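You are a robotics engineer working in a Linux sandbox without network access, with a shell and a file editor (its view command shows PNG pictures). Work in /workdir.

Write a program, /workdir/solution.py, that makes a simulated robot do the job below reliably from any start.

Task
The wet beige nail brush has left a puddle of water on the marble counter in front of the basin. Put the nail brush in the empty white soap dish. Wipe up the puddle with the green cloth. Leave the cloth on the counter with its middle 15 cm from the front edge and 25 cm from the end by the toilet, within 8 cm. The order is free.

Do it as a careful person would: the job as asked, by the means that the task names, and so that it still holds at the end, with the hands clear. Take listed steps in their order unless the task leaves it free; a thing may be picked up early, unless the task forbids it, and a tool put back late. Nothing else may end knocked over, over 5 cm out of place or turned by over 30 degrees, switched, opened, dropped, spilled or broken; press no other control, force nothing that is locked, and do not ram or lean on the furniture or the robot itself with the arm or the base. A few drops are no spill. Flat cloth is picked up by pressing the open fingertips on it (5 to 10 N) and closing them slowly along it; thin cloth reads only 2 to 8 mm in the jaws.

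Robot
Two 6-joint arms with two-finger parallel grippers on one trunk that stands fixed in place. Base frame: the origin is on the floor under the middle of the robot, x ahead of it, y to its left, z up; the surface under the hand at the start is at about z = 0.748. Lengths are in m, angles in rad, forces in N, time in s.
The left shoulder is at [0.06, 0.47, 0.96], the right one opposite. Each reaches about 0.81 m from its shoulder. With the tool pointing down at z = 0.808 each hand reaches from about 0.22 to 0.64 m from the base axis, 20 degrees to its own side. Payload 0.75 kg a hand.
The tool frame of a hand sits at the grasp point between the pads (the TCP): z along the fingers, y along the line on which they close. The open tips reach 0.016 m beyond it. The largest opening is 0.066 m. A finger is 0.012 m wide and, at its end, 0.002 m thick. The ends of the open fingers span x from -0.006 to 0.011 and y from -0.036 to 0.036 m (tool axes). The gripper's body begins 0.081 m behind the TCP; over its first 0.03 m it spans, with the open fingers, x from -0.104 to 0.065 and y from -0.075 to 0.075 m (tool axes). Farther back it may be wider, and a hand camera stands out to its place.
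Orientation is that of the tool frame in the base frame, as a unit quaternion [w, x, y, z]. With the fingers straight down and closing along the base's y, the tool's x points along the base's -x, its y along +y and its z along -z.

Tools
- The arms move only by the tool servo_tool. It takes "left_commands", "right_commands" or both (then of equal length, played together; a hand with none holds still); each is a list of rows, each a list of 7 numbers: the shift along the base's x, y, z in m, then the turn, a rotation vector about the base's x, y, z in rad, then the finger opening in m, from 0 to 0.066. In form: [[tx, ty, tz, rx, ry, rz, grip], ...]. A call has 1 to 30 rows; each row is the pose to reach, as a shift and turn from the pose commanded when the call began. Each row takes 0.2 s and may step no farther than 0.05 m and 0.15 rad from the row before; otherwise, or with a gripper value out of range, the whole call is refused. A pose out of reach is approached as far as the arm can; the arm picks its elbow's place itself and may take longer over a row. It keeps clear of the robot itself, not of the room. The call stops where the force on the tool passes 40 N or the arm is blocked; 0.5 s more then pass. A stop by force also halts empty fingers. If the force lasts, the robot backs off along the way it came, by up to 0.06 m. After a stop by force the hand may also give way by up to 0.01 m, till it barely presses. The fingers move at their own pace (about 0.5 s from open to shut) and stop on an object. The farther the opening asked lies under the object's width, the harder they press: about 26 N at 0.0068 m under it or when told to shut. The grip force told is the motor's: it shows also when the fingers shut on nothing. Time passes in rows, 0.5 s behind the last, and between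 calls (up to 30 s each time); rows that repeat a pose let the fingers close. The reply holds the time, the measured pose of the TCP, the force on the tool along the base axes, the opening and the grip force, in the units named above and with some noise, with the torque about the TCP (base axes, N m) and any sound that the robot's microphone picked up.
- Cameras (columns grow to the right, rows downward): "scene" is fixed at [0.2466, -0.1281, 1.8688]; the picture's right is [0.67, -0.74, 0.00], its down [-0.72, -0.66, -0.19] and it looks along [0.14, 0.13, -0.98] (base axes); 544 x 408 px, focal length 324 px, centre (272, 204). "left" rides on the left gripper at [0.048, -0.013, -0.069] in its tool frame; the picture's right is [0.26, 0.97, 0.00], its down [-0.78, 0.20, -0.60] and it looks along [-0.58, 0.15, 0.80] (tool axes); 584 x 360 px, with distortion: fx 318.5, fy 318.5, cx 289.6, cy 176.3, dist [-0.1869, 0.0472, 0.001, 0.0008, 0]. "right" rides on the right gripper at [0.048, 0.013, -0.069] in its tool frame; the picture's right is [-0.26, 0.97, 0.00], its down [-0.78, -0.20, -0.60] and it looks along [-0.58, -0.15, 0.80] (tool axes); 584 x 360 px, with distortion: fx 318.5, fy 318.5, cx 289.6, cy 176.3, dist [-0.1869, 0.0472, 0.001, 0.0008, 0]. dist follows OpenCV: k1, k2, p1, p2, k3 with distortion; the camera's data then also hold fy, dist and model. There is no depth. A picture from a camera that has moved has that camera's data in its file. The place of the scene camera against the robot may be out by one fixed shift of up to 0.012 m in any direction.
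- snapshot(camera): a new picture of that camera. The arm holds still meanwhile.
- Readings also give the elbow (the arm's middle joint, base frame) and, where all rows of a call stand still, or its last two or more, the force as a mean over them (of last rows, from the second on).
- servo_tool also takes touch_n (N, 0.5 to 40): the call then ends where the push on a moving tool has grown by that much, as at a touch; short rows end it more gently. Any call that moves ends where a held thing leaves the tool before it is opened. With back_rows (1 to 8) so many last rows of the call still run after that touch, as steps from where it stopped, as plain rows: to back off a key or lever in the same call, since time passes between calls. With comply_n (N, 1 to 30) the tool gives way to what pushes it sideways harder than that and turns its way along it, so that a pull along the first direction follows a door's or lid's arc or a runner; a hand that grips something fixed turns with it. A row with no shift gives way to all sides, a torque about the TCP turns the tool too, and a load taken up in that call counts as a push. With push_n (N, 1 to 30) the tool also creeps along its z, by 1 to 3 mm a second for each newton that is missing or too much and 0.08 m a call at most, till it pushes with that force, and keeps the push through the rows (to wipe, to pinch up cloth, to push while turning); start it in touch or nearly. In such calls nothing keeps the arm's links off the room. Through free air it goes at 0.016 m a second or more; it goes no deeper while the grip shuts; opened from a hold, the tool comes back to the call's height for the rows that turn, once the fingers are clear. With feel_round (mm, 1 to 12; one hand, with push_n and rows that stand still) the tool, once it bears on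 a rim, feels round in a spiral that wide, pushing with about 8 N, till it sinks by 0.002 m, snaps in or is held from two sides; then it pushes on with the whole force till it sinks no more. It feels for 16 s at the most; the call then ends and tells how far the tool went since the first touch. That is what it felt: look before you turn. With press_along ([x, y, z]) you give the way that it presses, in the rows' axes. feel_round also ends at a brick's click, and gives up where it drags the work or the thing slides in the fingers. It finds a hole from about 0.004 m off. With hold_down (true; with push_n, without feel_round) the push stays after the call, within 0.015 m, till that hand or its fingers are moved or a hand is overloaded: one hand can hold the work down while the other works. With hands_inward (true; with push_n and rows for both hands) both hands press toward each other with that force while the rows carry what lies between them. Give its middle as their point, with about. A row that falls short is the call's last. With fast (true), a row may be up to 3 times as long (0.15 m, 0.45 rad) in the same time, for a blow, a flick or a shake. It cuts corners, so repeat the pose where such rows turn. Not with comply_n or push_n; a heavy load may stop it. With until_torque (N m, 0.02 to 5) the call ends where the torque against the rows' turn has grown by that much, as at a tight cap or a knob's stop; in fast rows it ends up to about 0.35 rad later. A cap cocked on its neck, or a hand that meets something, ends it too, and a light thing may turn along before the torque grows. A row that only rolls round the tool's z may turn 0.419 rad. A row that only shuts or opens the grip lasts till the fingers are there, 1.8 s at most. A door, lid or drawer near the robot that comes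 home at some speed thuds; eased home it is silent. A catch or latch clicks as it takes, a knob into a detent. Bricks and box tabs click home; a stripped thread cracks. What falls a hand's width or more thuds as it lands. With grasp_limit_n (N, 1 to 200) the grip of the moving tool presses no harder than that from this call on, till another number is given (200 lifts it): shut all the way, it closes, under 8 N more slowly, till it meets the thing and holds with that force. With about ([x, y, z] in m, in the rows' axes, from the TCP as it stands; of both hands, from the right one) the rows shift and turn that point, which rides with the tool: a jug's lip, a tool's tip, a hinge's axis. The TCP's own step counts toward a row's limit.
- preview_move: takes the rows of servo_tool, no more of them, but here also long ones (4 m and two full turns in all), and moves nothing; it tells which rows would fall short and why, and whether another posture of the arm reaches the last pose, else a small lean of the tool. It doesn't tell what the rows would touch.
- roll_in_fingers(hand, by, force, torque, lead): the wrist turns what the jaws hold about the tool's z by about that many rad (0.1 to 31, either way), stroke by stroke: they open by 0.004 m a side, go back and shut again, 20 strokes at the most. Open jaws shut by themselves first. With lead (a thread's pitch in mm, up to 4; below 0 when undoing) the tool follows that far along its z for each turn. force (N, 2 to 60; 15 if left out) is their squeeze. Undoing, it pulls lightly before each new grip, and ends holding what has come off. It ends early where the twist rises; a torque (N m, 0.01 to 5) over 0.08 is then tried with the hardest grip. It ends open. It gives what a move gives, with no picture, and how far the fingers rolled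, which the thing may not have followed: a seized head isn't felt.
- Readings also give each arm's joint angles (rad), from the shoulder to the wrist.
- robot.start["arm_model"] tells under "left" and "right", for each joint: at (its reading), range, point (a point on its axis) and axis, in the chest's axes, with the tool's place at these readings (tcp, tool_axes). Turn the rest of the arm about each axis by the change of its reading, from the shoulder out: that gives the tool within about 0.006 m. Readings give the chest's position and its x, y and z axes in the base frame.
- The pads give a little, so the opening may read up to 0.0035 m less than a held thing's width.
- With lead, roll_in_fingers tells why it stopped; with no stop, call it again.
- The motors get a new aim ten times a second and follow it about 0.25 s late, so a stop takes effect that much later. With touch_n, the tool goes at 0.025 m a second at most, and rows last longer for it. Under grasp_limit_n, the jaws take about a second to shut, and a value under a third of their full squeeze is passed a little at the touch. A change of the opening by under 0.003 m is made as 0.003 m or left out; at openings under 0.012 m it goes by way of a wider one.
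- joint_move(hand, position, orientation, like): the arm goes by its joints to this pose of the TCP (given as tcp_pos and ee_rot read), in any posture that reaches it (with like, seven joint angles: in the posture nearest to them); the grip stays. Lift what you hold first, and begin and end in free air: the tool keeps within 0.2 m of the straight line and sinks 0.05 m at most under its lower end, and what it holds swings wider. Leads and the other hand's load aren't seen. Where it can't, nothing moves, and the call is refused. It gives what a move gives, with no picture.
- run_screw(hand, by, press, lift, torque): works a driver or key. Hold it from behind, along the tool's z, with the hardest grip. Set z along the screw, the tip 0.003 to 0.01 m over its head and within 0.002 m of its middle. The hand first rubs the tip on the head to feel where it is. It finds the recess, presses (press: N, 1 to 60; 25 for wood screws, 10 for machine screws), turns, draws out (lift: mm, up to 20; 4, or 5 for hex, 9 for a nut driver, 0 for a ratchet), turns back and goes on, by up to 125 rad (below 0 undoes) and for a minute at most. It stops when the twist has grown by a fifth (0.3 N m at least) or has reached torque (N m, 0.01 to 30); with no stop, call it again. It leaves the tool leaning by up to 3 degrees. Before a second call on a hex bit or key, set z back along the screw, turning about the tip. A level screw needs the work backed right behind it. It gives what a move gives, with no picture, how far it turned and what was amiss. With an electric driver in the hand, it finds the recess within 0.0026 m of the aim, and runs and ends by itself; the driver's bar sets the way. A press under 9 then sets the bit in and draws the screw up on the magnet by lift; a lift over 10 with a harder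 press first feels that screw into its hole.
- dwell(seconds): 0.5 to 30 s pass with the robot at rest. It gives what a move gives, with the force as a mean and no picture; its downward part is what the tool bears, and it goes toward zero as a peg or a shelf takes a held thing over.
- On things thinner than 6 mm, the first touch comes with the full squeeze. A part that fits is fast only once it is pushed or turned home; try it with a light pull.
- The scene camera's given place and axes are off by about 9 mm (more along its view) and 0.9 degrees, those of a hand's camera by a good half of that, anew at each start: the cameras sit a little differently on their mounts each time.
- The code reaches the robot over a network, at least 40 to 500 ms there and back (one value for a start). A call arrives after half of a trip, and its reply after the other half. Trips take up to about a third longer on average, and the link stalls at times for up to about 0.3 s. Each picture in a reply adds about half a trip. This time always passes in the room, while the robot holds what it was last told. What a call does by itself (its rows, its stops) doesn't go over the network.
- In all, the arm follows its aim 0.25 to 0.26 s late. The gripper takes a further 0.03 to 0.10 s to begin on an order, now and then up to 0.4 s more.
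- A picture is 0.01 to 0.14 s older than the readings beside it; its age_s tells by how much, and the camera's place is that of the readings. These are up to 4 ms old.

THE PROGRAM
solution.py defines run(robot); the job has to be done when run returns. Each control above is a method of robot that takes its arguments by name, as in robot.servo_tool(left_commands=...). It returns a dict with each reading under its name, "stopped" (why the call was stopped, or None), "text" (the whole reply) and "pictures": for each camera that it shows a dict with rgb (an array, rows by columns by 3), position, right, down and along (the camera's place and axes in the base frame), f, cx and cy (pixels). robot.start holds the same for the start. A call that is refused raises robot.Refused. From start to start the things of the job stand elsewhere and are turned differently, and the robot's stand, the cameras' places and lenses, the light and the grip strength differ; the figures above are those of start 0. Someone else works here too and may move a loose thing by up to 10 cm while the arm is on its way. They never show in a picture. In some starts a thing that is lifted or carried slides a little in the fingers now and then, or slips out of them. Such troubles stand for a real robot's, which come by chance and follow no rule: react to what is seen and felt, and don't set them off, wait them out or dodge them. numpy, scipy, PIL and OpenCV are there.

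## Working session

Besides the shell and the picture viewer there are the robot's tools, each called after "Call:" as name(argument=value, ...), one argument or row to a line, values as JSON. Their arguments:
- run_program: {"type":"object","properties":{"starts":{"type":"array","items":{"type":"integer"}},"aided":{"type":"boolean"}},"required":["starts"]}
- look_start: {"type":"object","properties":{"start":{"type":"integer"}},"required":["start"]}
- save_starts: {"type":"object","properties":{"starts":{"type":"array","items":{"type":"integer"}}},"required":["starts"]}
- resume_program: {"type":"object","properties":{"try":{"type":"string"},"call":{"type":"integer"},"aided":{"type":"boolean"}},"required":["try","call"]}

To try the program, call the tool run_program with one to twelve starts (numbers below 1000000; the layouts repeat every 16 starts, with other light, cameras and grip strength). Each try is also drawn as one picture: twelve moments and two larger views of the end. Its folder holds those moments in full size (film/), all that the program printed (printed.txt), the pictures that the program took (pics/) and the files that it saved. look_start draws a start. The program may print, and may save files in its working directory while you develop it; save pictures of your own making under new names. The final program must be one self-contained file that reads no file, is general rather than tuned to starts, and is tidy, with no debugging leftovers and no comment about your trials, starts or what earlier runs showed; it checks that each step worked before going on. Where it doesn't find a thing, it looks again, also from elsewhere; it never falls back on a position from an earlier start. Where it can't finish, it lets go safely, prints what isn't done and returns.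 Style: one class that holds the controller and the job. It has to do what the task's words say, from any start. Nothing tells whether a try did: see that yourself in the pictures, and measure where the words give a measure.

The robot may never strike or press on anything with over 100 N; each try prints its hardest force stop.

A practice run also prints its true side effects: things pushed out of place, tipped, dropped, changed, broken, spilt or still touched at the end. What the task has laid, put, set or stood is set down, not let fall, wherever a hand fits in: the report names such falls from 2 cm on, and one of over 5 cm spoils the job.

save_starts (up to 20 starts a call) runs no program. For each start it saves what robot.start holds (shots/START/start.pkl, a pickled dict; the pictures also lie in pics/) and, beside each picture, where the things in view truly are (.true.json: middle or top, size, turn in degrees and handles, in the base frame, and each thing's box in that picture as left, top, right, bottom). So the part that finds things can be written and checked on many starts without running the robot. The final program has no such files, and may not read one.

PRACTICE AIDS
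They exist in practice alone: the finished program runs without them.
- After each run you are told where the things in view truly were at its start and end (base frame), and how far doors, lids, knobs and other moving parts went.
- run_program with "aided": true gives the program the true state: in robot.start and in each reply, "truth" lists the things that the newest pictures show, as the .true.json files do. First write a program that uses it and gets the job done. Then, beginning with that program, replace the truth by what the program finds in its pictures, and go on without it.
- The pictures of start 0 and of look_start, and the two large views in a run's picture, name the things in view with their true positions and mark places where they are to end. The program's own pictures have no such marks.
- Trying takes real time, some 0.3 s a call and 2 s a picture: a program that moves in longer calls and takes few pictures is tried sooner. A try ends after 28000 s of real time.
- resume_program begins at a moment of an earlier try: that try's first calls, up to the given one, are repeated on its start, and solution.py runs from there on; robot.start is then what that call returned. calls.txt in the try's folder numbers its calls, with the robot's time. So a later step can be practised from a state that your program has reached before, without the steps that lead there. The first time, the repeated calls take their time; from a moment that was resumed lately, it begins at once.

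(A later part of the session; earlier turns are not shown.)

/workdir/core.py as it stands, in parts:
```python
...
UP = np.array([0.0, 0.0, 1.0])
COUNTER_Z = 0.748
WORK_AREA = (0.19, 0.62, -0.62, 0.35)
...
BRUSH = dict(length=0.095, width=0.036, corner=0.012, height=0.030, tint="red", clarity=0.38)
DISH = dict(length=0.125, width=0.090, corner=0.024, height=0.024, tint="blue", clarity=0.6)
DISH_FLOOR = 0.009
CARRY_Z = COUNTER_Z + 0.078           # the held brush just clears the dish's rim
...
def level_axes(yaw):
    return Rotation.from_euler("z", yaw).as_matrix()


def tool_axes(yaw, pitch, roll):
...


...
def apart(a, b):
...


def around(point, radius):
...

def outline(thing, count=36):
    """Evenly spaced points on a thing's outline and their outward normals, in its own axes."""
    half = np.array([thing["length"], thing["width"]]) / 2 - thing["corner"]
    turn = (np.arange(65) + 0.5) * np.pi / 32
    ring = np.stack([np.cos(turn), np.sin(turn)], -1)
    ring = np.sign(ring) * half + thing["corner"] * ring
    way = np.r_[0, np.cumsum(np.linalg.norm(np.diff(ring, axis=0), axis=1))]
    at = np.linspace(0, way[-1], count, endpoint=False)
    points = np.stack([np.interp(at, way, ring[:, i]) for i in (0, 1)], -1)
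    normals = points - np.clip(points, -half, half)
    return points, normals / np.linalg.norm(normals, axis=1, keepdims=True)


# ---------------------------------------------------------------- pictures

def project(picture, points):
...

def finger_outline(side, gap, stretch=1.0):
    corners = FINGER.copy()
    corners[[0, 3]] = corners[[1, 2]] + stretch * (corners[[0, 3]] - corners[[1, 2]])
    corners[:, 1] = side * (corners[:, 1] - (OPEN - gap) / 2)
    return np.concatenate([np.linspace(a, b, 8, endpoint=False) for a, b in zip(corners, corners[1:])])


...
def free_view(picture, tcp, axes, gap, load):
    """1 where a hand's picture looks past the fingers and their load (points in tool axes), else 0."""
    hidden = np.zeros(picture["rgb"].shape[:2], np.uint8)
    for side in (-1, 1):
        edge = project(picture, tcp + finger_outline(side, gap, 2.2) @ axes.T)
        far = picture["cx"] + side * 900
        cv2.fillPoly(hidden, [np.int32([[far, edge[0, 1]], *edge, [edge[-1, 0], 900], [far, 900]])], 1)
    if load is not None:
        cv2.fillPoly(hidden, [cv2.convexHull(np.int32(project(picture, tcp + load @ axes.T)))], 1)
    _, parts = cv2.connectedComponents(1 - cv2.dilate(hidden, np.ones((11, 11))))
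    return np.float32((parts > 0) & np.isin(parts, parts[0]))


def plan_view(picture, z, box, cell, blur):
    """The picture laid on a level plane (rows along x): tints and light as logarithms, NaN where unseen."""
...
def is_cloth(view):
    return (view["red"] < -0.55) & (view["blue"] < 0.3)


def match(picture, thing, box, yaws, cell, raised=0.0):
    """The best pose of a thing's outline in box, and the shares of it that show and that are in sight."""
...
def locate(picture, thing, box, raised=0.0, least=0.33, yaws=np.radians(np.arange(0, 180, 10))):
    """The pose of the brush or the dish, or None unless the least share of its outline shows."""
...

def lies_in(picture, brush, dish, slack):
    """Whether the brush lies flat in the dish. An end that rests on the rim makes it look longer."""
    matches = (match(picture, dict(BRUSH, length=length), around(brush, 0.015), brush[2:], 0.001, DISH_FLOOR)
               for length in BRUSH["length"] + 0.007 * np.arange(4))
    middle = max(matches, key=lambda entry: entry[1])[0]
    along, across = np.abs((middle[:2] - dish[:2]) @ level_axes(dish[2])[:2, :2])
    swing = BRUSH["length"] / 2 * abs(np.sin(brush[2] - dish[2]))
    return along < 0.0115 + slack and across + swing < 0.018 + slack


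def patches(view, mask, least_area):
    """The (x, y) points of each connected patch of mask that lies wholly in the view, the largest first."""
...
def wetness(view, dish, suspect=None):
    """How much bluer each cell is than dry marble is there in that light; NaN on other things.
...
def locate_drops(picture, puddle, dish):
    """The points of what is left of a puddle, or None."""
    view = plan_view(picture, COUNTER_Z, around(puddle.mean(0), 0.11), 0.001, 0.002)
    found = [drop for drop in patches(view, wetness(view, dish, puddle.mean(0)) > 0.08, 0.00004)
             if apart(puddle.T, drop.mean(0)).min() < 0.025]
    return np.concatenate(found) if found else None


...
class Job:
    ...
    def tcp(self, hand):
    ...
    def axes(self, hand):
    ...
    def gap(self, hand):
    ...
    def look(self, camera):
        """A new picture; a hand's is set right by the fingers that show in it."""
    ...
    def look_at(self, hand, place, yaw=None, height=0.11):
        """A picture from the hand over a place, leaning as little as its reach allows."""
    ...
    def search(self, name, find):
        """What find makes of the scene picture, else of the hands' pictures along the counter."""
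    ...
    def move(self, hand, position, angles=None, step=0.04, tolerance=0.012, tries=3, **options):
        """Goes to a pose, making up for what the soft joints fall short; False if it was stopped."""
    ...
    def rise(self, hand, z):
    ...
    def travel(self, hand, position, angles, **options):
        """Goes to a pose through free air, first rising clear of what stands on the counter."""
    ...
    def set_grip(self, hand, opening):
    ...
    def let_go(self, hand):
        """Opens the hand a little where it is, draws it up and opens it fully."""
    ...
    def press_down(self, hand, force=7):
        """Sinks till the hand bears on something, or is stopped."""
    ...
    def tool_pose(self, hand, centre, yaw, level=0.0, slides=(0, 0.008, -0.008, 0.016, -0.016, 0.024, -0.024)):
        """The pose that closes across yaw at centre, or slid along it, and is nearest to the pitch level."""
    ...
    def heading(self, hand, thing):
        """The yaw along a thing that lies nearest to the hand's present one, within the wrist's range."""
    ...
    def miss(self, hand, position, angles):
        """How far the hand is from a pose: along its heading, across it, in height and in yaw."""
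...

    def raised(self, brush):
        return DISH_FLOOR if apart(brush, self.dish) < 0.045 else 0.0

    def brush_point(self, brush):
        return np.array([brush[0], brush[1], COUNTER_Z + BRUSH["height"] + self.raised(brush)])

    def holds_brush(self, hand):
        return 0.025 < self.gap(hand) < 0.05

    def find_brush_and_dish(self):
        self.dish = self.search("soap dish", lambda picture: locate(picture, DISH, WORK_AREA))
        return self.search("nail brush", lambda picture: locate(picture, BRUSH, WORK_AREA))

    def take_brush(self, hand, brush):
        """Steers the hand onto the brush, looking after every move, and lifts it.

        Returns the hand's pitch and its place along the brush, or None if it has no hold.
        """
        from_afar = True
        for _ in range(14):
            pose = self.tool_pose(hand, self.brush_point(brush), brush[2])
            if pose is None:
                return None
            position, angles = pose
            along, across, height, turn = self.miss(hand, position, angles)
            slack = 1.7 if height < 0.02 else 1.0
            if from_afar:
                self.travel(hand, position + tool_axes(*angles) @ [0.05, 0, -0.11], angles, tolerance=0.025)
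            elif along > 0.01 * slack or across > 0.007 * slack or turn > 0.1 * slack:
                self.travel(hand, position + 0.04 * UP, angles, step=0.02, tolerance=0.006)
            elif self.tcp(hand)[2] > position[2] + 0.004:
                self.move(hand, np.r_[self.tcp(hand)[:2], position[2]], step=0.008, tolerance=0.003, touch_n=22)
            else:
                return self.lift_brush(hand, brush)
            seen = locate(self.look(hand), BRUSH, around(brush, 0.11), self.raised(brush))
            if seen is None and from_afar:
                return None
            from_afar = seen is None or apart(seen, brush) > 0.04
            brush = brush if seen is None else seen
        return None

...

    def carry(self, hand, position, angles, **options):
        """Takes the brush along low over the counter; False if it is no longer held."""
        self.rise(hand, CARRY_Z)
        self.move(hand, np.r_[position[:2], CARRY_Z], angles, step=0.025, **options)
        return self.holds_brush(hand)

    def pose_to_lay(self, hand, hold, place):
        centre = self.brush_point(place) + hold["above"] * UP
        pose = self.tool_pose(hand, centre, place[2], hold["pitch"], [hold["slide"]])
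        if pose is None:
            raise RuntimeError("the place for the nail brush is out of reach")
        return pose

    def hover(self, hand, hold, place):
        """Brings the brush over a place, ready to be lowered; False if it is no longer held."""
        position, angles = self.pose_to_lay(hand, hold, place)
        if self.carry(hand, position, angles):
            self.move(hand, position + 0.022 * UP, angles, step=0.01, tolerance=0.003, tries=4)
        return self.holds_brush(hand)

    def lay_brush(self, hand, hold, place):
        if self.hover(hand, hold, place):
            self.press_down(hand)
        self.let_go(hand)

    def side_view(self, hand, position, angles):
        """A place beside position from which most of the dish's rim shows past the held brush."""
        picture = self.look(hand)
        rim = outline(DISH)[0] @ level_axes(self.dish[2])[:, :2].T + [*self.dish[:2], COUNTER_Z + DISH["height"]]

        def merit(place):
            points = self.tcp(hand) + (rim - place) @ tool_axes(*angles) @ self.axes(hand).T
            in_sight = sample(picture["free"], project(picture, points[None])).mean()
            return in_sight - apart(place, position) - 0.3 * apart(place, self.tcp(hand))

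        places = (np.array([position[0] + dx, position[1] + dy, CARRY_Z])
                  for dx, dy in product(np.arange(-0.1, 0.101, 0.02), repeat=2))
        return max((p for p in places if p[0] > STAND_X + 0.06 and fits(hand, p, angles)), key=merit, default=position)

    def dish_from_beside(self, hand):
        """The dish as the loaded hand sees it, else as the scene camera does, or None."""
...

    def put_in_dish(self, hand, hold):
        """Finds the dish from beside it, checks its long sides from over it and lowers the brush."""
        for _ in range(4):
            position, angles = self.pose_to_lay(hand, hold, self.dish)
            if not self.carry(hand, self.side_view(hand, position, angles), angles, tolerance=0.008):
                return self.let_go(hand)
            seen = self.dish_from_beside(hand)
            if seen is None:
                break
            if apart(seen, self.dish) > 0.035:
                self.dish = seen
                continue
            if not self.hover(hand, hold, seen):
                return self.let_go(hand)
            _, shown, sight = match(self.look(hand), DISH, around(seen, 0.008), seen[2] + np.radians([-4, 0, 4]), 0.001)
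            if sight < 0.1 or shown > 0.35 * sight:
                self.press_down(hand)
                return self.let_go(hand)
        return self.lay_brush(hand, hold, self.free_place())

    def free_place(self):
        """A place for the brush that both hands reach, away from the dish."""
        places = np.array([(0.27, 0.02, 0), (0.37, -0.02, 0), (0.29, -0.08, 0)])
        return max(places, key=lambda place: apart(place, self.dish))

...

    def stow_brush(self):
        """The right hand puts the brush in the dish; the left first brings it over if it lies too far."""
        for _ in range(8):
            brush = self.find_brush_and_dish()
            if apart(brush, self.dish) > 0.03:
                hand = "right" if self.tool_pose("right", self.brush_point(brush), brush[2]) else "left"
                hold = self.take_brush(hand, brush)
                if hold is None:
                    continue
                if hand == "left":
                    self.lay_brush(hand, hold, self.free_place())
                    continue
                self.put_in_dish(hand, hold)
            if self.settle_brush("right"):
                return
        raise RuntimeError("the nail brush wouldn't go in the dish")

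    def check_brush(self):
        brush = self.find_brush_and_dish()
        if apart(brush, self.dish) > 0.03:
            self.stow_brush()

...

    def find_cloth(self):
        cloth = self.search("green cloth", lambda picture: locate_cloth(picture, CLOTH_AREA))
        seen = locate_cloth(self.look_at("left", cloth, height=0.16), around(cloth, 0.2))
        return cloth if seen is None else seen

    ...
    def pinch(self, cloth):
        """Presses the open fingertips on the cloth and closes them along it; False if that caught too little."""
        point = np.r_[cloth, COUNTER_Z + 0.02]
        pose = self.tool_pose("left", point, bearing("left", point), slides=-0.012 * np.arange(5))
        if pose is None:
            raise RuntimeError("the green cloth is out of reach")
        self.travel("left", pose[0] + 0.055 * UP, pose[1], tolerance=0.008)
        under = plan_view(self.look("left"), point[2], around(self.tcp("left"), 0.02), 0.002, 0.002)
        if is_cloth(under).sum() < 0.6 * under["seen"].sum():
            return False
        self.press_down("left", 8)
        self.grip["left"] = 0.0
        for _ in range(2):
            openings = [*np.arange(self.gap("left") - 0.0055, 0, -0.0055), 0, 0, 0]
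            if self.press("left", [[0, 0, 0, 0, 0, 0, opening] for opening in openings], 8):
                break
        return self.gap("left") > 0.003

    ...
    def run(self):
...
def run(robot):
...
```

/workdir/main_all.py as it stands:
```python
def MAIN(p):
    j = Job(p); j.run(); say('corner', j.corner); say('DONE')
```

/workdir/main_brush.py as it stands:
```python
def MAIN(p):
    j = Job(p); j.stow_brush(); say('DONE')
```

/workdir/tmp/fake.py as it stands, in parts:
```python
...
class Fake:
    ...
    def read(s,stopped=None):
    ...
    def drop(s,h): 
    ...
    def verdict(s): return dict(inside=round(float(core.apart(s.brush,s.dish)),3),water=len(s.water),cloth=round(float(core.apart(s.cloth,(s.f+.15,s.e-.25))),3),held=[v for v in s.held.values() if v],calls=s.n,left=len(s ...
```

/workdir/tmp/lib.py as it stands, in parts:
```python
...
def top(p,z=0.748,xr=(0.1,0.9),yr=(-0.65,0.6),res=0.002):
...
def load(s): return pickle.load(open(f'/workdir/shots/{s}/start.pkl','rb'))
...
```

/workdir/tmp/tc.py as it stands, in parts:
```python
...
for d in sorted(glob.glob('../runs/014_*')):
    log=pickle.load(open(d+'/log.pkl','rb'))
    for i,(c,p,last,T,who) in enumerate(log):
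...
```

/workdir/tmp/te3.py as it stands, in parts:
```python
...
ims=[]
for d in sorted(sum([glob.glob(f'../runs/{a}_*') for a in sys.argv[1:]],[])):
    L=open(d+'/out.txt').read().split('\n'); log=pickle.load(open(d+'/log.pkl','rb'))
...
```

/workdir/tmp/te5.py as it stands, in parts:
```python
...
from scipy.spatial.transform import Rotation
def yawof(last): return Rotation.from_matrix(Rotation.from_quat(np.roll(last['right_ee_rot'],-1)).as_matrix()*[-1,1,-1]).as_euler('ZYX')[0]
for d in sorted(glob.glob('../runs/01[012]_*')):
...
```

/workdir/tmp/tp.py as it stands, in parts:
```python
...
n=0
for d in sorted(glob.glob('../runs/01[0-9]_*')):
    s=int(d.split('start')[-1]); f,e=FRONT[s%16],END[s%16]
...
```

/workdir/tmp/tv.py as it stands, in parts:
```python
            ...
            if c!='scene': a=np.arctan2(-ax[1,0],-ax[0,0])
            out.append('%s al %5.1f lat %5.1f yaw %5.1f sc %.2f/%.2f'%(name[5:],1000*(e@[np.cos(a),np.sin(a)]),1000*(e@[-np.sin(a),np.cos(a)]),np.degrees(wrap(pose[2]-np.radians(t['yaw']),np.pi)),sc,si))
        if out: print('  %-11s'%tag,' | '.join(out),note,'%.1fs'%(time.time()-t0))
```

View /workdir/tmp/v.png

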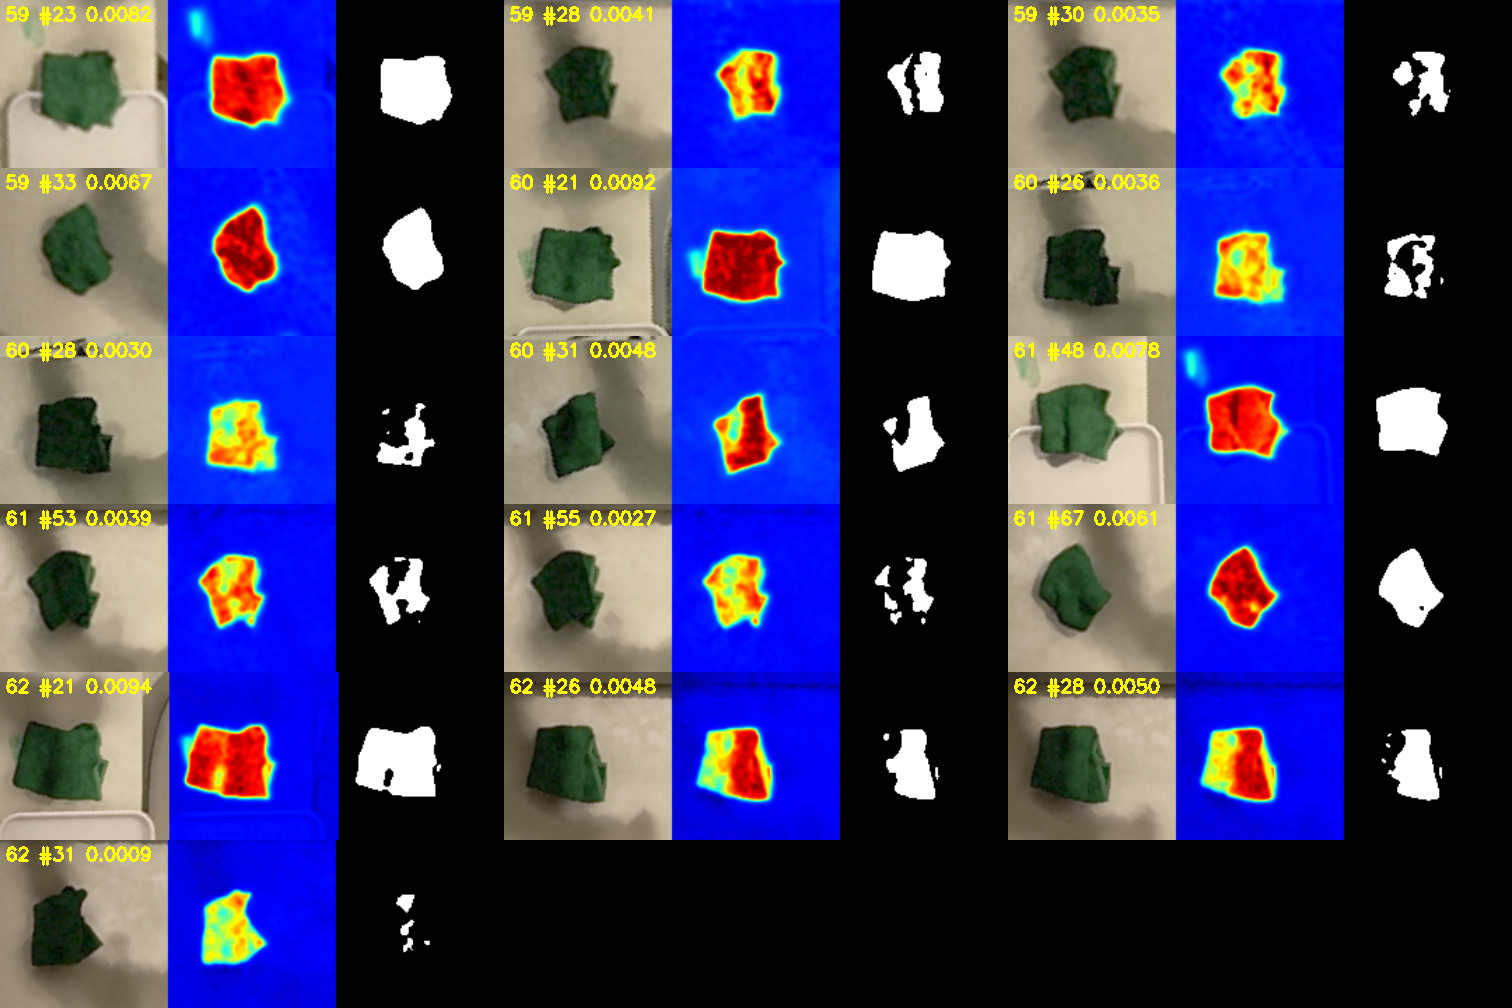

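```bash
cd /workdir && cp core.py tmp/core_014.py && python - <<'E'
s=open('core.py').read()
def rep(a,b,n=1):
    global s
    assert s.count(a)==n,(a,s.count(a))
    s=s.replace(a,b)
rep('(view["red"] < -0.55)','(view["red"] < -0.3)')
rep('''wetness(view, dish, puddle.mean(0)) > 0.08, 0.00004)
             if apart(puddle.T, drop.mean(0)).min() < 0.025]''','''wetness(view, dish, puddle.mean(0)) > 0.11, 0.00002)
             if apart(puddle.T, drop.mean(0)).min() < 0.035]''')
old=s[s.index("    def raised(self"):s.index("    def carry(self")]
new='''    def raised(self, brush):
        """By how much the hand works higher at a place: over the dish its fingertips stay above the rim."""
        return DISH_FLOOR + 0.005 if apart(brush, self.dish) < 0.055 else 0.0

    def holds_brush(self, hand):
        return 0.025 < self.gap(hand) < 0.05

    def find_brush_and_dish(self):
        self.dish = self.search("soap dish", lambda picture: locate(picture, DISH, WORK_AREA))
        return self.search("nail brush", lambda picture: locate(picture, BRUSH, WORK_AREA))

    def take_brush(self, hand, brush):
        """Steers the hand onto the brush, looking after every move, and lifts it. Returns the hold or None."""
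        raised, from_afar = self.raised(brush), True
        for _ in range(14):
            pose = self.tool_pose(hand, brush_top(brush, raised), brush[2])
            if pose is None:
                return None
            position, angles = pose
            along, across, height, turn = self.miss(hand, position, angles)
            slack = 1.7 if height < 0.02 else 1.0
            if from_afar:
                self.travel(hand, position + tool_axes(*angles) @ [0.05, 0, -0.11], angles, tolerance=0.025)
            elif along > 0.01 * slack or across > 0.007 * slack or turn > 0.1 * slack:
                self.travel(hand, position + 0.04 * UP, angles, step=0.02, tolerance=0.006)
            elif self.tcp(hand)[2] > position[2] + 0.004:
                self.move(hand, np.r_[self.tcp(hand)[:2], position[2]], step=0.008, tolerance=0.003, touch_n=22)
            else:
                return self.lift_brush(hand, brush_top(brush, raised))
            if raised and not from_afar:    # from close by, a brush that leans on the rim seems to lie elsewhere
                continue
            seen = locate(self.look(hand), BRUSH, around(brush, 0.11), raised)
            if seen is None and from_afar:
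                return None
            from_afar = seen is None or apart(seen, brush) > 0.04
            brush = brush if seen is None else seen
        return None

    def lift_brush(self, hand, top):
        """Closes and lifts. The hold tells the hand's pitch and its place against the middle of the brush's top."""
        self.set_grip(hand, 0.0)
        yaw, pitch, _ = self.angles(hand)
        slide, _, above = (self.tcp(hand) - top) @ level_axes(yaw)
        shape = np.array([(*point, z) for point in 1.05 * outline(BRUSH)[0] for z in (-BRUSH["height"], 0.002)])
        self.load[hand] = (shape - [slide, 0, above]) @ tool_axes(0, pitch, 0)
        if self.holds_brush(hand):
            self.rise(hand, CARRY_Z)
        if self.holds_brush(hand):
            return dict(top=top, pitch=pitch, slide=slide, above=above)
        self.let_go(hand)
        return None

'''
s=s.replace(old,new)
rep('''        centre = self.brush_point(place) + hold["above"] * UP
''','''        centre = brush_top(place, self.raised(place)) + hold["above"] * UP
''')
rep('position + 0.022 * UP','position + 0.018 * UP')
rep('''def outline(thing''','''def brush_top(pose, raised=0.0):
    return np.array([pose[0], pose[1], COUNTER_Z + BRUSH["height"] + raised])


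def outline(thing''')
rep('self.free_place()','self.free_place(hand)',2)
old=s[s.index("    def free_place(self"):s.index("    def stow_brush(self")]
new='''    def free_place(self, hand):
        """A place for the brush near the robot's middle, away from the dish."""
        places = [np.array([x, y, 0.0]) for y, x in product((0.02, -0.04, -0.10, -0.16), (0.27, 0.35))]
        return max((place for place in places if self.tool_pose(hand, brush_top(place), 0.0)),
                   key=lambda place: min(apart(place, self.dish), 0.14))

    def settle_brush(self, hand):
        """Whether the brush lies well in the dish, after shifting it there if it rests on the side."""
        for attempt in range(3):
            picture = self.look_at(hand, self.dish, self.heading(hand, self.dish))
            dish = locate(picture, DISH, around(self.dish, 0.05))
            brush = locate(picture, BRUSH, around(self.dish, 0.05), DISH_FLOOR)
            if dish is None or brush is None:
                return False
            self.dish = dish
            if lies_in(picture, brush, dish, 0.012 if attempt == 2 else 0.0):
                return True
            hold = self.take_brush(hand, brush) if attempt < 2 else None
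            if hold is None:
                return False
            self.lay_brush(hand, hold, np.r_[hold["top"][:2] + dish[:2] - brush[:2], dish[2]])
        return False

'''
s=s.replace(old,new)
rep('self.tool_pose("right", self.brush_point(brush), brush[2])','self.tool_pose("right", brush_top(brush), brush[2])')
rep('''        for _ in range(2):
            openings''','''        for _ in range(3):
            openings''')
open('core.py','w').write(s)
E
grep -n "brush_point" core.py; cd tmp; cat > tc2.py <<'E'
from lib import *
import sys,glob; sys.path.insert(0,'..'); import core as C
E=[]
for d in sorted(glob.glob('../runs/01[0-9]_*')):
    log=pickle.load(open(d+'/log.pkl','rb'))
    for i,(c,p,last,T,who) in enumerate(log):
        p['free']=np.float32(p['free'])
        if 'green cloth' not in T or not(i==0 or 'find_cloth' in who or 'look_at<take_cloth' in who): continue
        g=np.array(T['green cloth']['centre'][:2]); v=C.plan_view(p,0.768,C.CLOTH_AREA,0.002,0.002); f=C.patches(v,C.is_cloth(v),0.0004)
        e=[(int(len(q)*4e-2),int(C.apart(q.mean(0),g)*1000)) for q in f]
        if len(e)!=1 or e[0][1]>30 or e[0][0]<50: print(d[8:],i,c,e,end=' | ')
        else: E.append(e[0])
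print(len(E),np.min(E,0),np.max(E,0))
E
python tc2.py
```

```text
011_start50 0 scene [(122, 35)] | 012_start50 0 scene [(122, 35)] | 014_start61 56 right [] | 014_start61 57 right [] | 014_start61 58 right [] | 014_start61 59 right [] | 014_start61 60 right [] | 014_start61 61 right [] | 014_start61 62 left [(18, 32)] | 014_start61 63 left [] | 014_start62 0 scene [(130, 32)] | 014_start62 18 scene [(130, 32)] | 014_start62 21 scene [(106, 35)] | 014_start62 31 scene [(57, 33)] | 014_start62 32 right [] | 014_start62 33 right [] | 014_start62 34 right [] | 014_start62 35 right [] | 014_start62 36 right [] | 014_start62 37 right [] | 76 [51  2] [140  30]
```

```bash
cd /workdir && cat core.py devtail.py main_all.py > tmp/soltest.py; cd tmp; nproc; cat > scen.py <<'E'
import sys,os,io,contextlib,tempfile,numpy as np,multiprocessing as mp
sys.path.insert(0,'/workdir/tmp'); os.environ['OMP_NUM_THREADS']='1'
def one(a):
    name,layout,seed=a
    os.makedirs(f'/tmp/sc/{name}{layout}',exist_ok=True); os.chdir(f'/tmp/sc/{name}{layout}')
    import fake,soltest,core,cv2; cv2.setNumThreads(1); rng=np.random.default_rng(seed)
    def shove(what):
        def f(s):
            for _ in range(200):
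                a=rng.uniform(0,6.28); p=getattr(s,what).copy(); p[:2]+=rng.uniform(.05,.1)*np.array([np.cos(a),np.sin(a)])
                if len(p)>2: p[2]+=rng.uniform(-.5,.5)
                other=s.dish if what=='brush' else s.brush
                if what=='cloth' or (.24<p[0]<(.5 if p[1]<-.15 else .4) and p[1]>-.55 and (core.apart(p,other)>.11 or s.held['right'])): setattr(s,what,p); return
        return f
    near=lambda what,r:(lambda s,h: core.apart(s.p[h],getattr(s,what))<r and s.p[h][2]<.9 and (what!='dish' or s.held[h]=='brush'))
    ev=dict(dishfar=[(near('dish',.16),shove('dish'))],dishnear=[(near('dish',.05),shove('dish'))],brush=[(near('brush',.03),shove('brush'))],
        cloth=[(near('cloth',.03),shove('cloth'))],slipdish=[(near('dish',.05),'slip')],slipcloth=[(lambda s,h:s.held[h]=='cloth' and s.p[h][0]<.5,'slip')],
        slipwipe=[(lambda s,h:s.held[h]=='cloth' and len(s.water)<100,'slip')]).get(name,[])
    f=fake.Fake(layout,events=ev)
    if name=='hide': f.hide={'dish','brush','cloth','puddle'}
    o=io.StringIO()
    with contextlib.redirect_stdout(o): soltest.run(f)
    v=f.verdict(); ok=v['inside']<.012 and v['water']==0 and v['cloth']<.03 and not v['held'] and not o.getvalue()
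    return f"{name}{layout} ok {v['calls']} {'(unfired)' if v['left'] else ''}" if ok else f"\n!! {name}{layout} {v} {o.getvalue()}\n"
if __name__=='__main__':
    jobs=[(n,l,l) for a in sys.argv[1:] for n,ls in [a.split(':')] for l in (range(16) if ls=='*' else map(int,ls.split(',')))]
    with mp.Pool(os.cpu_count(),maxtasksperchild=1) as P: print('; '.join(P.map(one,jobs,1)))
E
time timeout 560 python scen.py dishfar:* dishnear:0,1,6,8,11,14 cloth:0,1,2,3,8,9,10,12 slipdish:0,5 slipcloth:1 slipwipe:2 hide:1,11
```

```text
2
dishfar0 ok 82 ; dishfar1 ok 82 ; dishfar2 ok 83 ; dishfar3 ok 83 ; dishfar4 ok 82 ; dishfar5 ok 82 ; dishfar6 ok 82 ; dishfar7 ok 82 ; dishfar8 ok 82 ; dishfar9 ok 82 ; dishfar10 ok 82 ; dishfar11 ok 82 ; dishfar12 ok 82 ; dishfar13 ok 82 ; dishfar14 ok 82 ; dishfar15 ok 82 ; dishnear0 ok 96 ; dishnear1 ok 103 ; dishnear6 ok 103 ; dishnear8 ok 103 ; dishnear11 ok 96 ; dishnear14 ok 96 ; cloth0 ok 86 ; cloth1 ok 86 ; cloth2 ok 87 ; cloth3 ok 87 ; cloth8 ok 86 ; cloth9 ok 93 ; cloth10 ok 86 ; cloth12 ok 86 ; slipdish0 ok 89 ; 
!! slipdish5 {'inside': 0.029, 'water': 0, 'cloth': 0.0, 'held': [], 'calls': 106, 'left': 0} Not done: the nail brush in the soap dish (the nail brush wouldn't go in the dish).

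; slipcloth1 ok 92 ; slipwipe2 ok 99 ; hide1 ok 120 ; hide11 ok 95 
real	1m23.192s
user	2m32.516s
sys	0m10.778s
```

```bash
cd /workdir/tmp; sed -n '/dish_from_beside/,$p' /tmp/sc/slipdish5/out.txt | cut -c1-130 | head -42
```

```text
 15 snap right #6 [dish_from_beside<put_in_dish<stow_brush] []
      dish [0.407, -0.254] 29 shown 0.44 sight 0.44
 16  17.1 r n4  d[0.052, -0.083, 0.007] -> [0.3857, -0.2391, 0.8299] [28, 0, 0] F[0.0, 0.0, 0.0] gap 0.0000  the held thing left t
 17  17.8 r n1  d[0.0, 0.0, 0.0] -> [0.3857, -0.2391, 0.8299] [28, 0, 0] F[0.0, 0.0, 0.0] gap 0.0400    [set_grip<let_go<put_in_di
 18  18.9 r n3  d[0.0, 0.0, 0.04] -> [0.3857, -0.2391, 0.8699] [28, 0, 0] F[0.0, 0.0, 0.0] gap 0.0400    [move<rise<let_go] 0s
 19  19.6 r n1  d[0.0, 0.0, 0.0] -> [0.3857, -0.2391, 0.8699] [28, 0, 0] F[0.0, 0.0, 0.0] gap 0.0660    [set_grip<let_go<put_in_di
 20  20.5 r n2  d[-0.024, -0.038, 0.018] -> [0.3618, -0.2771, 0.888] [23, 0, 0] F[0.0, 0.0, 0.0] gap 0.0660    [move<travel<look_a
 21 snap right #7 [look_at<settle_brush<stow_brush] []
      dish [0.406, -0.256] 22 shown 0.54 sight 1.00
      brush [0.386, -0.239] 28 shown 0.96 sight 1.00
 22  23.0 r n10 d[-0.062, -0.363, 0.117] -> [0.3, -0.64, 1.0045] [0, 0, 0] F[0.0, 0.0, 0.0] gap 0.0660    [move<travel<park] 0s
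 23 snap scene #8 [search<find_brush_and_dish<stow_brush] []
      dish [0.407, -0.256] 25 shown 0.96 sight 1.00
 24 snap scene #9 [search<find_brush_and_dish<stow_brush] []
      brush [0.389, -0.241] 28 shown 0.96 sight 1.00
 25  25.5 r n10 d[0.062, 0.363, -0.115] -> [0.3623, -0.2773, 0.8895] [25, 0, 0] F[0.0, 0.0, 0.0] gap 0.0660    [move<travel<look_a
 26 snap right #10 [look_at<settle_brush<stow_brush] []
      dish [0.423, -0.29] 27 shown 0.41 sight 0.92
      brush [0.386, -0.239] 28 shown 0.96 sight 1.00
 27  28.0 r n10 d[-0.062, -0.363, 0.115] -> [0.3, -0.64, 1.0045] [0, 0, 0] F[0.0, 0.0, 0.0] gap 0.0660    [move<travel<park] 0s
 28 snap scene #11 [search<find_brush_and_dish<stow_brush] []
      dish [0.407, -0.256] 25 shown 0.96 sight 1.00
 29 snap scene #12 [search<find_brush_and_dish<stow_brush] []
      brush [0.389, -0.241] 28 shown 0.96 sight 1.00
 30  30.5 r n10 d[0.062, 0.363, -0.115] -> [0.3623, -0.2773, 0.8895] [25, 0, 0] F[0.0, 0.0, 0.0] gap 0.0660    [move<travel<look_a
 31 snap right #13 [look_at<settle_brush<stow_brush] []
      dish [0.424, -0.289] 29 shown 0.42 sight 0.92
      brush [0.386, -0.239] 28 shown 0.96 sight 1.00
 32  33.0 r n10 d[-0.062, -0.363, 0.115] -> [0.3, -0.64, 1.0045] [0, 0, 0] F[0.0, 0.0, 0.0] gap 0.0660    [move<travel<park] 0s
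 33 snap scene #14 [search<find_brush_and_dish<stow_brush] []
      dish [0.407, -0.256] 25 shown 0.96 sight 1.00
 34 snap scene #15 [search<find_brush_and_dish<stow_brush] []
      brush [0.389, -0.241] 28 shown 0.96 sight 1.00
 35  35.5 r n10 d[0.062, 0.363, -0.115] -> [0.3623, -0.2773, 0.8895] [25, 0, 0] F[0.0, 0.0, 0.0] gap 0.0660    [move<travel<look_a
 36 snap right #16 [look_at<settle_brush<stow_brush] []
      dish [0.423, -0.291] 27 shown 0.41 sight 0.89
      brush [0.386, -0.239] 28 shown 0.96 sight 1.00
 37  38.0 r n10 d[-0.062, -0.363, 0.115] -> [0.3, -0.64, 1.0045] [0, 0, 0] F[0.0, 0.0, 0.0] gap 0.0660    [move<travel<park] 0s
 38 snap scene #17 [search<find_brush_and_dish<stow_brush] []
      dish [0.407, -0.256] 25 shown 0.96 sight 1.00
 39 snap scene #18 [search<find_brush_and_dish<stow_brush] []
      brush [0.389, -0.241] 28 shown 0.96 sight 1.00
```

```bash
cd /workdir && python - <<'E'
s=open('core.py').read()
def rep(a,b,n=1):
    global s
    assert s.count(a)==n,(a,s.count(a))
    s=s.replace(a,b)
c=s[s.index("def brush_top"):s.index("def outline")]
s=s.replace(c,'')
rep('''# ---------------------------------------------------------------- pictures
''',c+'''def brush_body():
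    """Points just round the brush, in its own axes, from the middle of its top."""
    return np.array([(*point, z) for point in 1.05 * outline(BRUSH)[0] for z in (-BRUSH["height"], 0.002)])


# ---------------------------------------------------------------- pictures
''')
rep('''        shape = np.array([(*point, z) for point in 1.05 * outline(BRUSH)[0] for z in (-BRUSH["height"], 0.002)])
        self.load[hand] = (shape - [slide, 0, above])''','''        self.load[hand] = (brush_body() - [slide, 0, above])''')
rep('''def finger_outline''','''def silhouette(picture, points):
    return [cv2.convexHull(np.int32(project(picture, points)))]


def finger_outline''')
rep('''[cv2.convexHull(np.int32(project(picture, tcp + load @ axes.T)))]''','''silhouette(picture, tcp + load @ axes.T)''')
rep('''def lies_in(''','''def locate_dish_under(picture, brush):
    body = brush_top(brush, DISH_FLOOR) + brush_body() @ level_axes(brush[2]).T
    free = cv2.fillPoly(picture["free"].copy(), silhouette(picture, body), 0)
    return locate(dict(picture, free=free), DISH, around(brush, 0.05))


def lies_in(''')
rep('''            dish = locate(picture, DISH, around(self.dish, 0.05))
            brush = locate(picture, BRUSH, around(self.dish, 0.05), DISH_FLOOR)
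            if dish is None or brush is None:
''','''            brush = locate(picture, BRUSH, around(self.dish, 0.05), DISH_FLOOR)
            dish = None if brush is None else locate_dish_under(picture, brush)
            if dish is None:
''')
old=s[s.index("    def stow_brush(self"):s.index("    def check_brush(self")]
new='''    def stow_brush(self):
        """The right hand puts the brush in the dish; the left first brings it over if it lies too far."""
        for _ in range(8):
            brush = self.find_brush_and_dish()
            hand = "right" if self.tool_pose("right", brush_top(brush), brush[2]) else "left"
            hold = self.take_brush(hand, brush)
            if hold and hand == "left":
                self.lay_brush(hand, hold, self.free_place(hand))
            elif hold:
                self.put_in_dish(hand, hold)
                if self.settle_brush(hand):
                    return
        raise RuntimeError("the nail brush wouldn't go in the dish")

'''
s=s.replace(old,new)
open('core.py','w').write(s)
E
cat core.py devtail.py main_all.py > tmp/soltest.py; cd tmp; timeout 560 python scen.py slipdish:*; cat > te6.py <<'E'
from lib import *
import sys,glob; sys.path.insert(0,'..'); import core as C
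from scipy.spatial.transform import Rotation
def yawof(last): return Rotation.from_matrix(Rotation.from_quat(np.roll(last['right_ee_rot'],-1)).as_matrix()*[-1,1,-1]).as_euler('ZYX')[0]
_m=C.match; last_=[0]
def m(*a):
    r=_m(*a); last_[0]=r; return r
C.match=m
for d in sorted(sum([glob.glob(f'../runs/{a}_*') for a in sys.argv[1:]],[])):
    log=pickle.load(open(d+'/log.pkl','rb'))
    for i,(c,p,last,T,who) in enumerate(log):
        if 'look_at<settle' in who or 'look_at<brush_in' in who:
            p['free']=np.float32(p['free']); A=C.level_axes(yawof(last))[:2,:2]
            td,tb=T['soap dish'],T['nail brush']
            br=C.locate(p,C.BRUSH,C.around(td['centre'],0.05),C.DISH_FLOOR)
            if br is None: continue
            d0=C.locate(p,C.DISH,C.around(td['centre'],0.05)); r0=last_[0]; dish=C.locate_dish_under(p,br); r=last_[0]
            print(d[8:],'old',((br-r0[0])[:2]@A*1000).round(),'%.2f'%(r0[1]/r0[2]),'new',((br-r[0])[:2]@A*1000).round(),'%.2f/%.2f'%(r[1]/r[2],r[2]),'true',(np.subtract(tb['centre'],td['centre'])[:2]@A*1000).round(),tb['tilt'],dish is not None and C.lies_in(p,br,dish,0))
E
python te6.py 010 012 013 014
```

```text
slipdish0 ok 89 ; slipdish1 ok 89 ; slipdish2 ok 90 ; slipdish3 ok 90 ; slipdish4 ok 89 ; slipdish5 ok 89 ; slipdish6 ok 89 ; slipdish7 ok 89 ; slipdish8 ok 89 ; slipdish9 ok 89 ; slipdish10 ok 89 ; slipdish11 ok 105 ; slipdish12 ok 89 ; slipdish13 ok 110 ; slipdish14 ok 89 ; slipdish15 ok 89 
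012_start32 old [ 8. -3.] 0.81 new [ 7. -2.] 0.96/0.67 true [ 5. -2.] 0 True
012_start48 old [ 7. -5.] 0.84 new [ 6. -4.] 0.94/0.72 true [ 6. -5.] 0 True
012_start49 old [ 4. -9.] 0.70 new [ 4. -9.] 0.89/0.69 true [  2. -10.] 0 True
012_start50 old [ 6. -1.] 0.85 new [ 6. -1.] 0.96/0.89 true [ 7. -1.] 0 True
012_start51 old [ 6. -1.] 0.83 new [ 5. -1.] 0.96/0.89 true [11.  1.] 0 True
012_start52 old [ 7. -2.] 0.81 new [ 6. -2.] 0.94/0.89 true [ 8. -1.] 0 True
012_start53 old [ 4. -1.] 0.77 new [ 4. -1.] 0.91/0.83 true [ 4. -1.] 0 True
012_start54 old [10. -4.] 0.85 new [10. -4.] 0.96/0.89 true [14. -7.] 13 False
013_start55 old [-3. -4.] 0.96 new [-3. -4.] 0.96/0.89 true [-2. -2.] 0 True
013_start56 old [11. -7.] 0.74 new [11. -7.] 0.89/0.56 true [ 7. -7.] 0 True
013_start57 old [ 2. -4.] 0.80 new [ 2. -4.] 0.94/0.72 true [ 1. -4.] 0 True
013_start58 old [4. 8.] 0.77 new [4. 8.] 0.89/0.89 true [-0.  8.] 0 True
014_start59 old [26.  4.] 0.81 new [26.  4.] 0.94/0.69 true [29.  1.] 12 False
014_start59 old [ 0. -5.] 0.94 new [ 0. -5.] 0.94/0.75 true [ 1. -6.] 0 True
014_start60 old [-13.  -7.] 0.93 new [-13.  -7.] 0.93/0.69 true [-17.  -8.] 12 False
014_start60 old [-1. -9.] 0.94 new [-1. -9.] 0.94/0.53 true [-2. -7.] 0 True
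014_start61 old [17. -4.] 0.83 new [18. -4.] 0.96/0.75 true [21. -4.] 12 False
014_start61 old [12. -2.] 0.84 new [12. -2.] 0.95/0.69 true [16. -1.] 12 False
014_start61 old [-0. -2.] 0.78 new [-0. -2.] 0.96/0.78 true [ 0. -1.] 0 True
014_start62 old [-10.  -2.] 0.98 new [-10.  -2.] 0.98/0.72 true [-10.  -2.] 0 True
```

```bash
cd /workdir && python - <<'E'
s=open('core.py').read()
def rep(a,b,n=1):
    global s
    assert s.count(a)==n,(a,s.count(a))
    s=s.replace(a,b)
old=s[s.index("    def put_in_dish(self"):s.index("    def free_place(self")]
new='''    def dish_below(self, hand, dish):
        """Whether the rim, as far as it shows past the held brush, is where it was seen."""
        _, shown, sight = match(self.look(hand), DISH, around(dish, 0.008), dish[2] + np.radians([-4, 0, 4]), 0.001)
        return sight < 0.1 or shown > 0.35 * sight

    def put_in_dish(self, hand, hold):
        """Finds the dish from beside it and sets the brush down there; False if it ended elsewhere or fell."""
        for _ in range(4):
            position, angles = self.pose_to_lay(hand, hold, self.dish)
            held = self.carry(hand, self.side_view(hand, position, angles), angles, tolerance=0.008)
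            seen = self.dish_from_beside(hand) if held else None
            if seen is None:
                break
            if apart(seen, self.dish) > 0.035:
                self.dish = seen
            elif self.hover(hand, hold, seen) and self.dish_below(hand, seen):
                return self.set_down(hand)
            if not self.holds_brush(hand):
                break
        self.lay_brush(hand, hold, self.free_place(hand))
        return False

'''
s=s.replace(old,new)
old=s[s.index("    def lay_brush(self"):s.index("    def side_view(self")]
new='''    def set_down(self, hand):
        """Lowers the brush till it rests and lets go; False if it was no longer held."""
        if self.holds_brush(hand):
            self.press_down(hand)
        held = self.holds_brush(hand)
        self.let_go(hand)
        return held

    def lay_brush(self, hand, hold, place):
        if self.holds_brush(hand):
            self.hover(hand, hold, place)
        self.set_down(hand)

'''
s=s.replace(old,new)
rep('''            elif hold:
                self.put_in_dish(hand, hold)
                if self.settle_brush(hand):
                    return
''','''            elif hold and self.put_in_dish(hand, hold) and self.settle_brush(hand):
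                return
''')
open('core.py','w').write(s)
E
cat core.py devtail.py main_all.py > tmp/soltest.py; cat core.py devtail.py main_brush.py > solution.py; cd tmp; timeout 560 python scen.py slipdish:0,5,11,13 dishnear:1,6,14 dishfar:2,3 brush:2,3,8,11,14
```

```text
slipdish0 ok 94 ; slipdish5 ok 94 ; slipdish11 ok 94 ; slipdish13 ok 92 ; dishnear1 ok 103 ; dishnear6 ok 103 ; dishnear14 ok 96 ; dishfar2 ok 83 ; dishfar3 ok 83 ; brush2 ok 85 ; brush3 ok 84 ; 
!! brush8 {'inside': 0.013, 'water': 0, 'cloth': 0.0, 'held': [], 'calls': 83, 'left': 0} 
; brush11 ok 105 ; brush14 ok 83 
```

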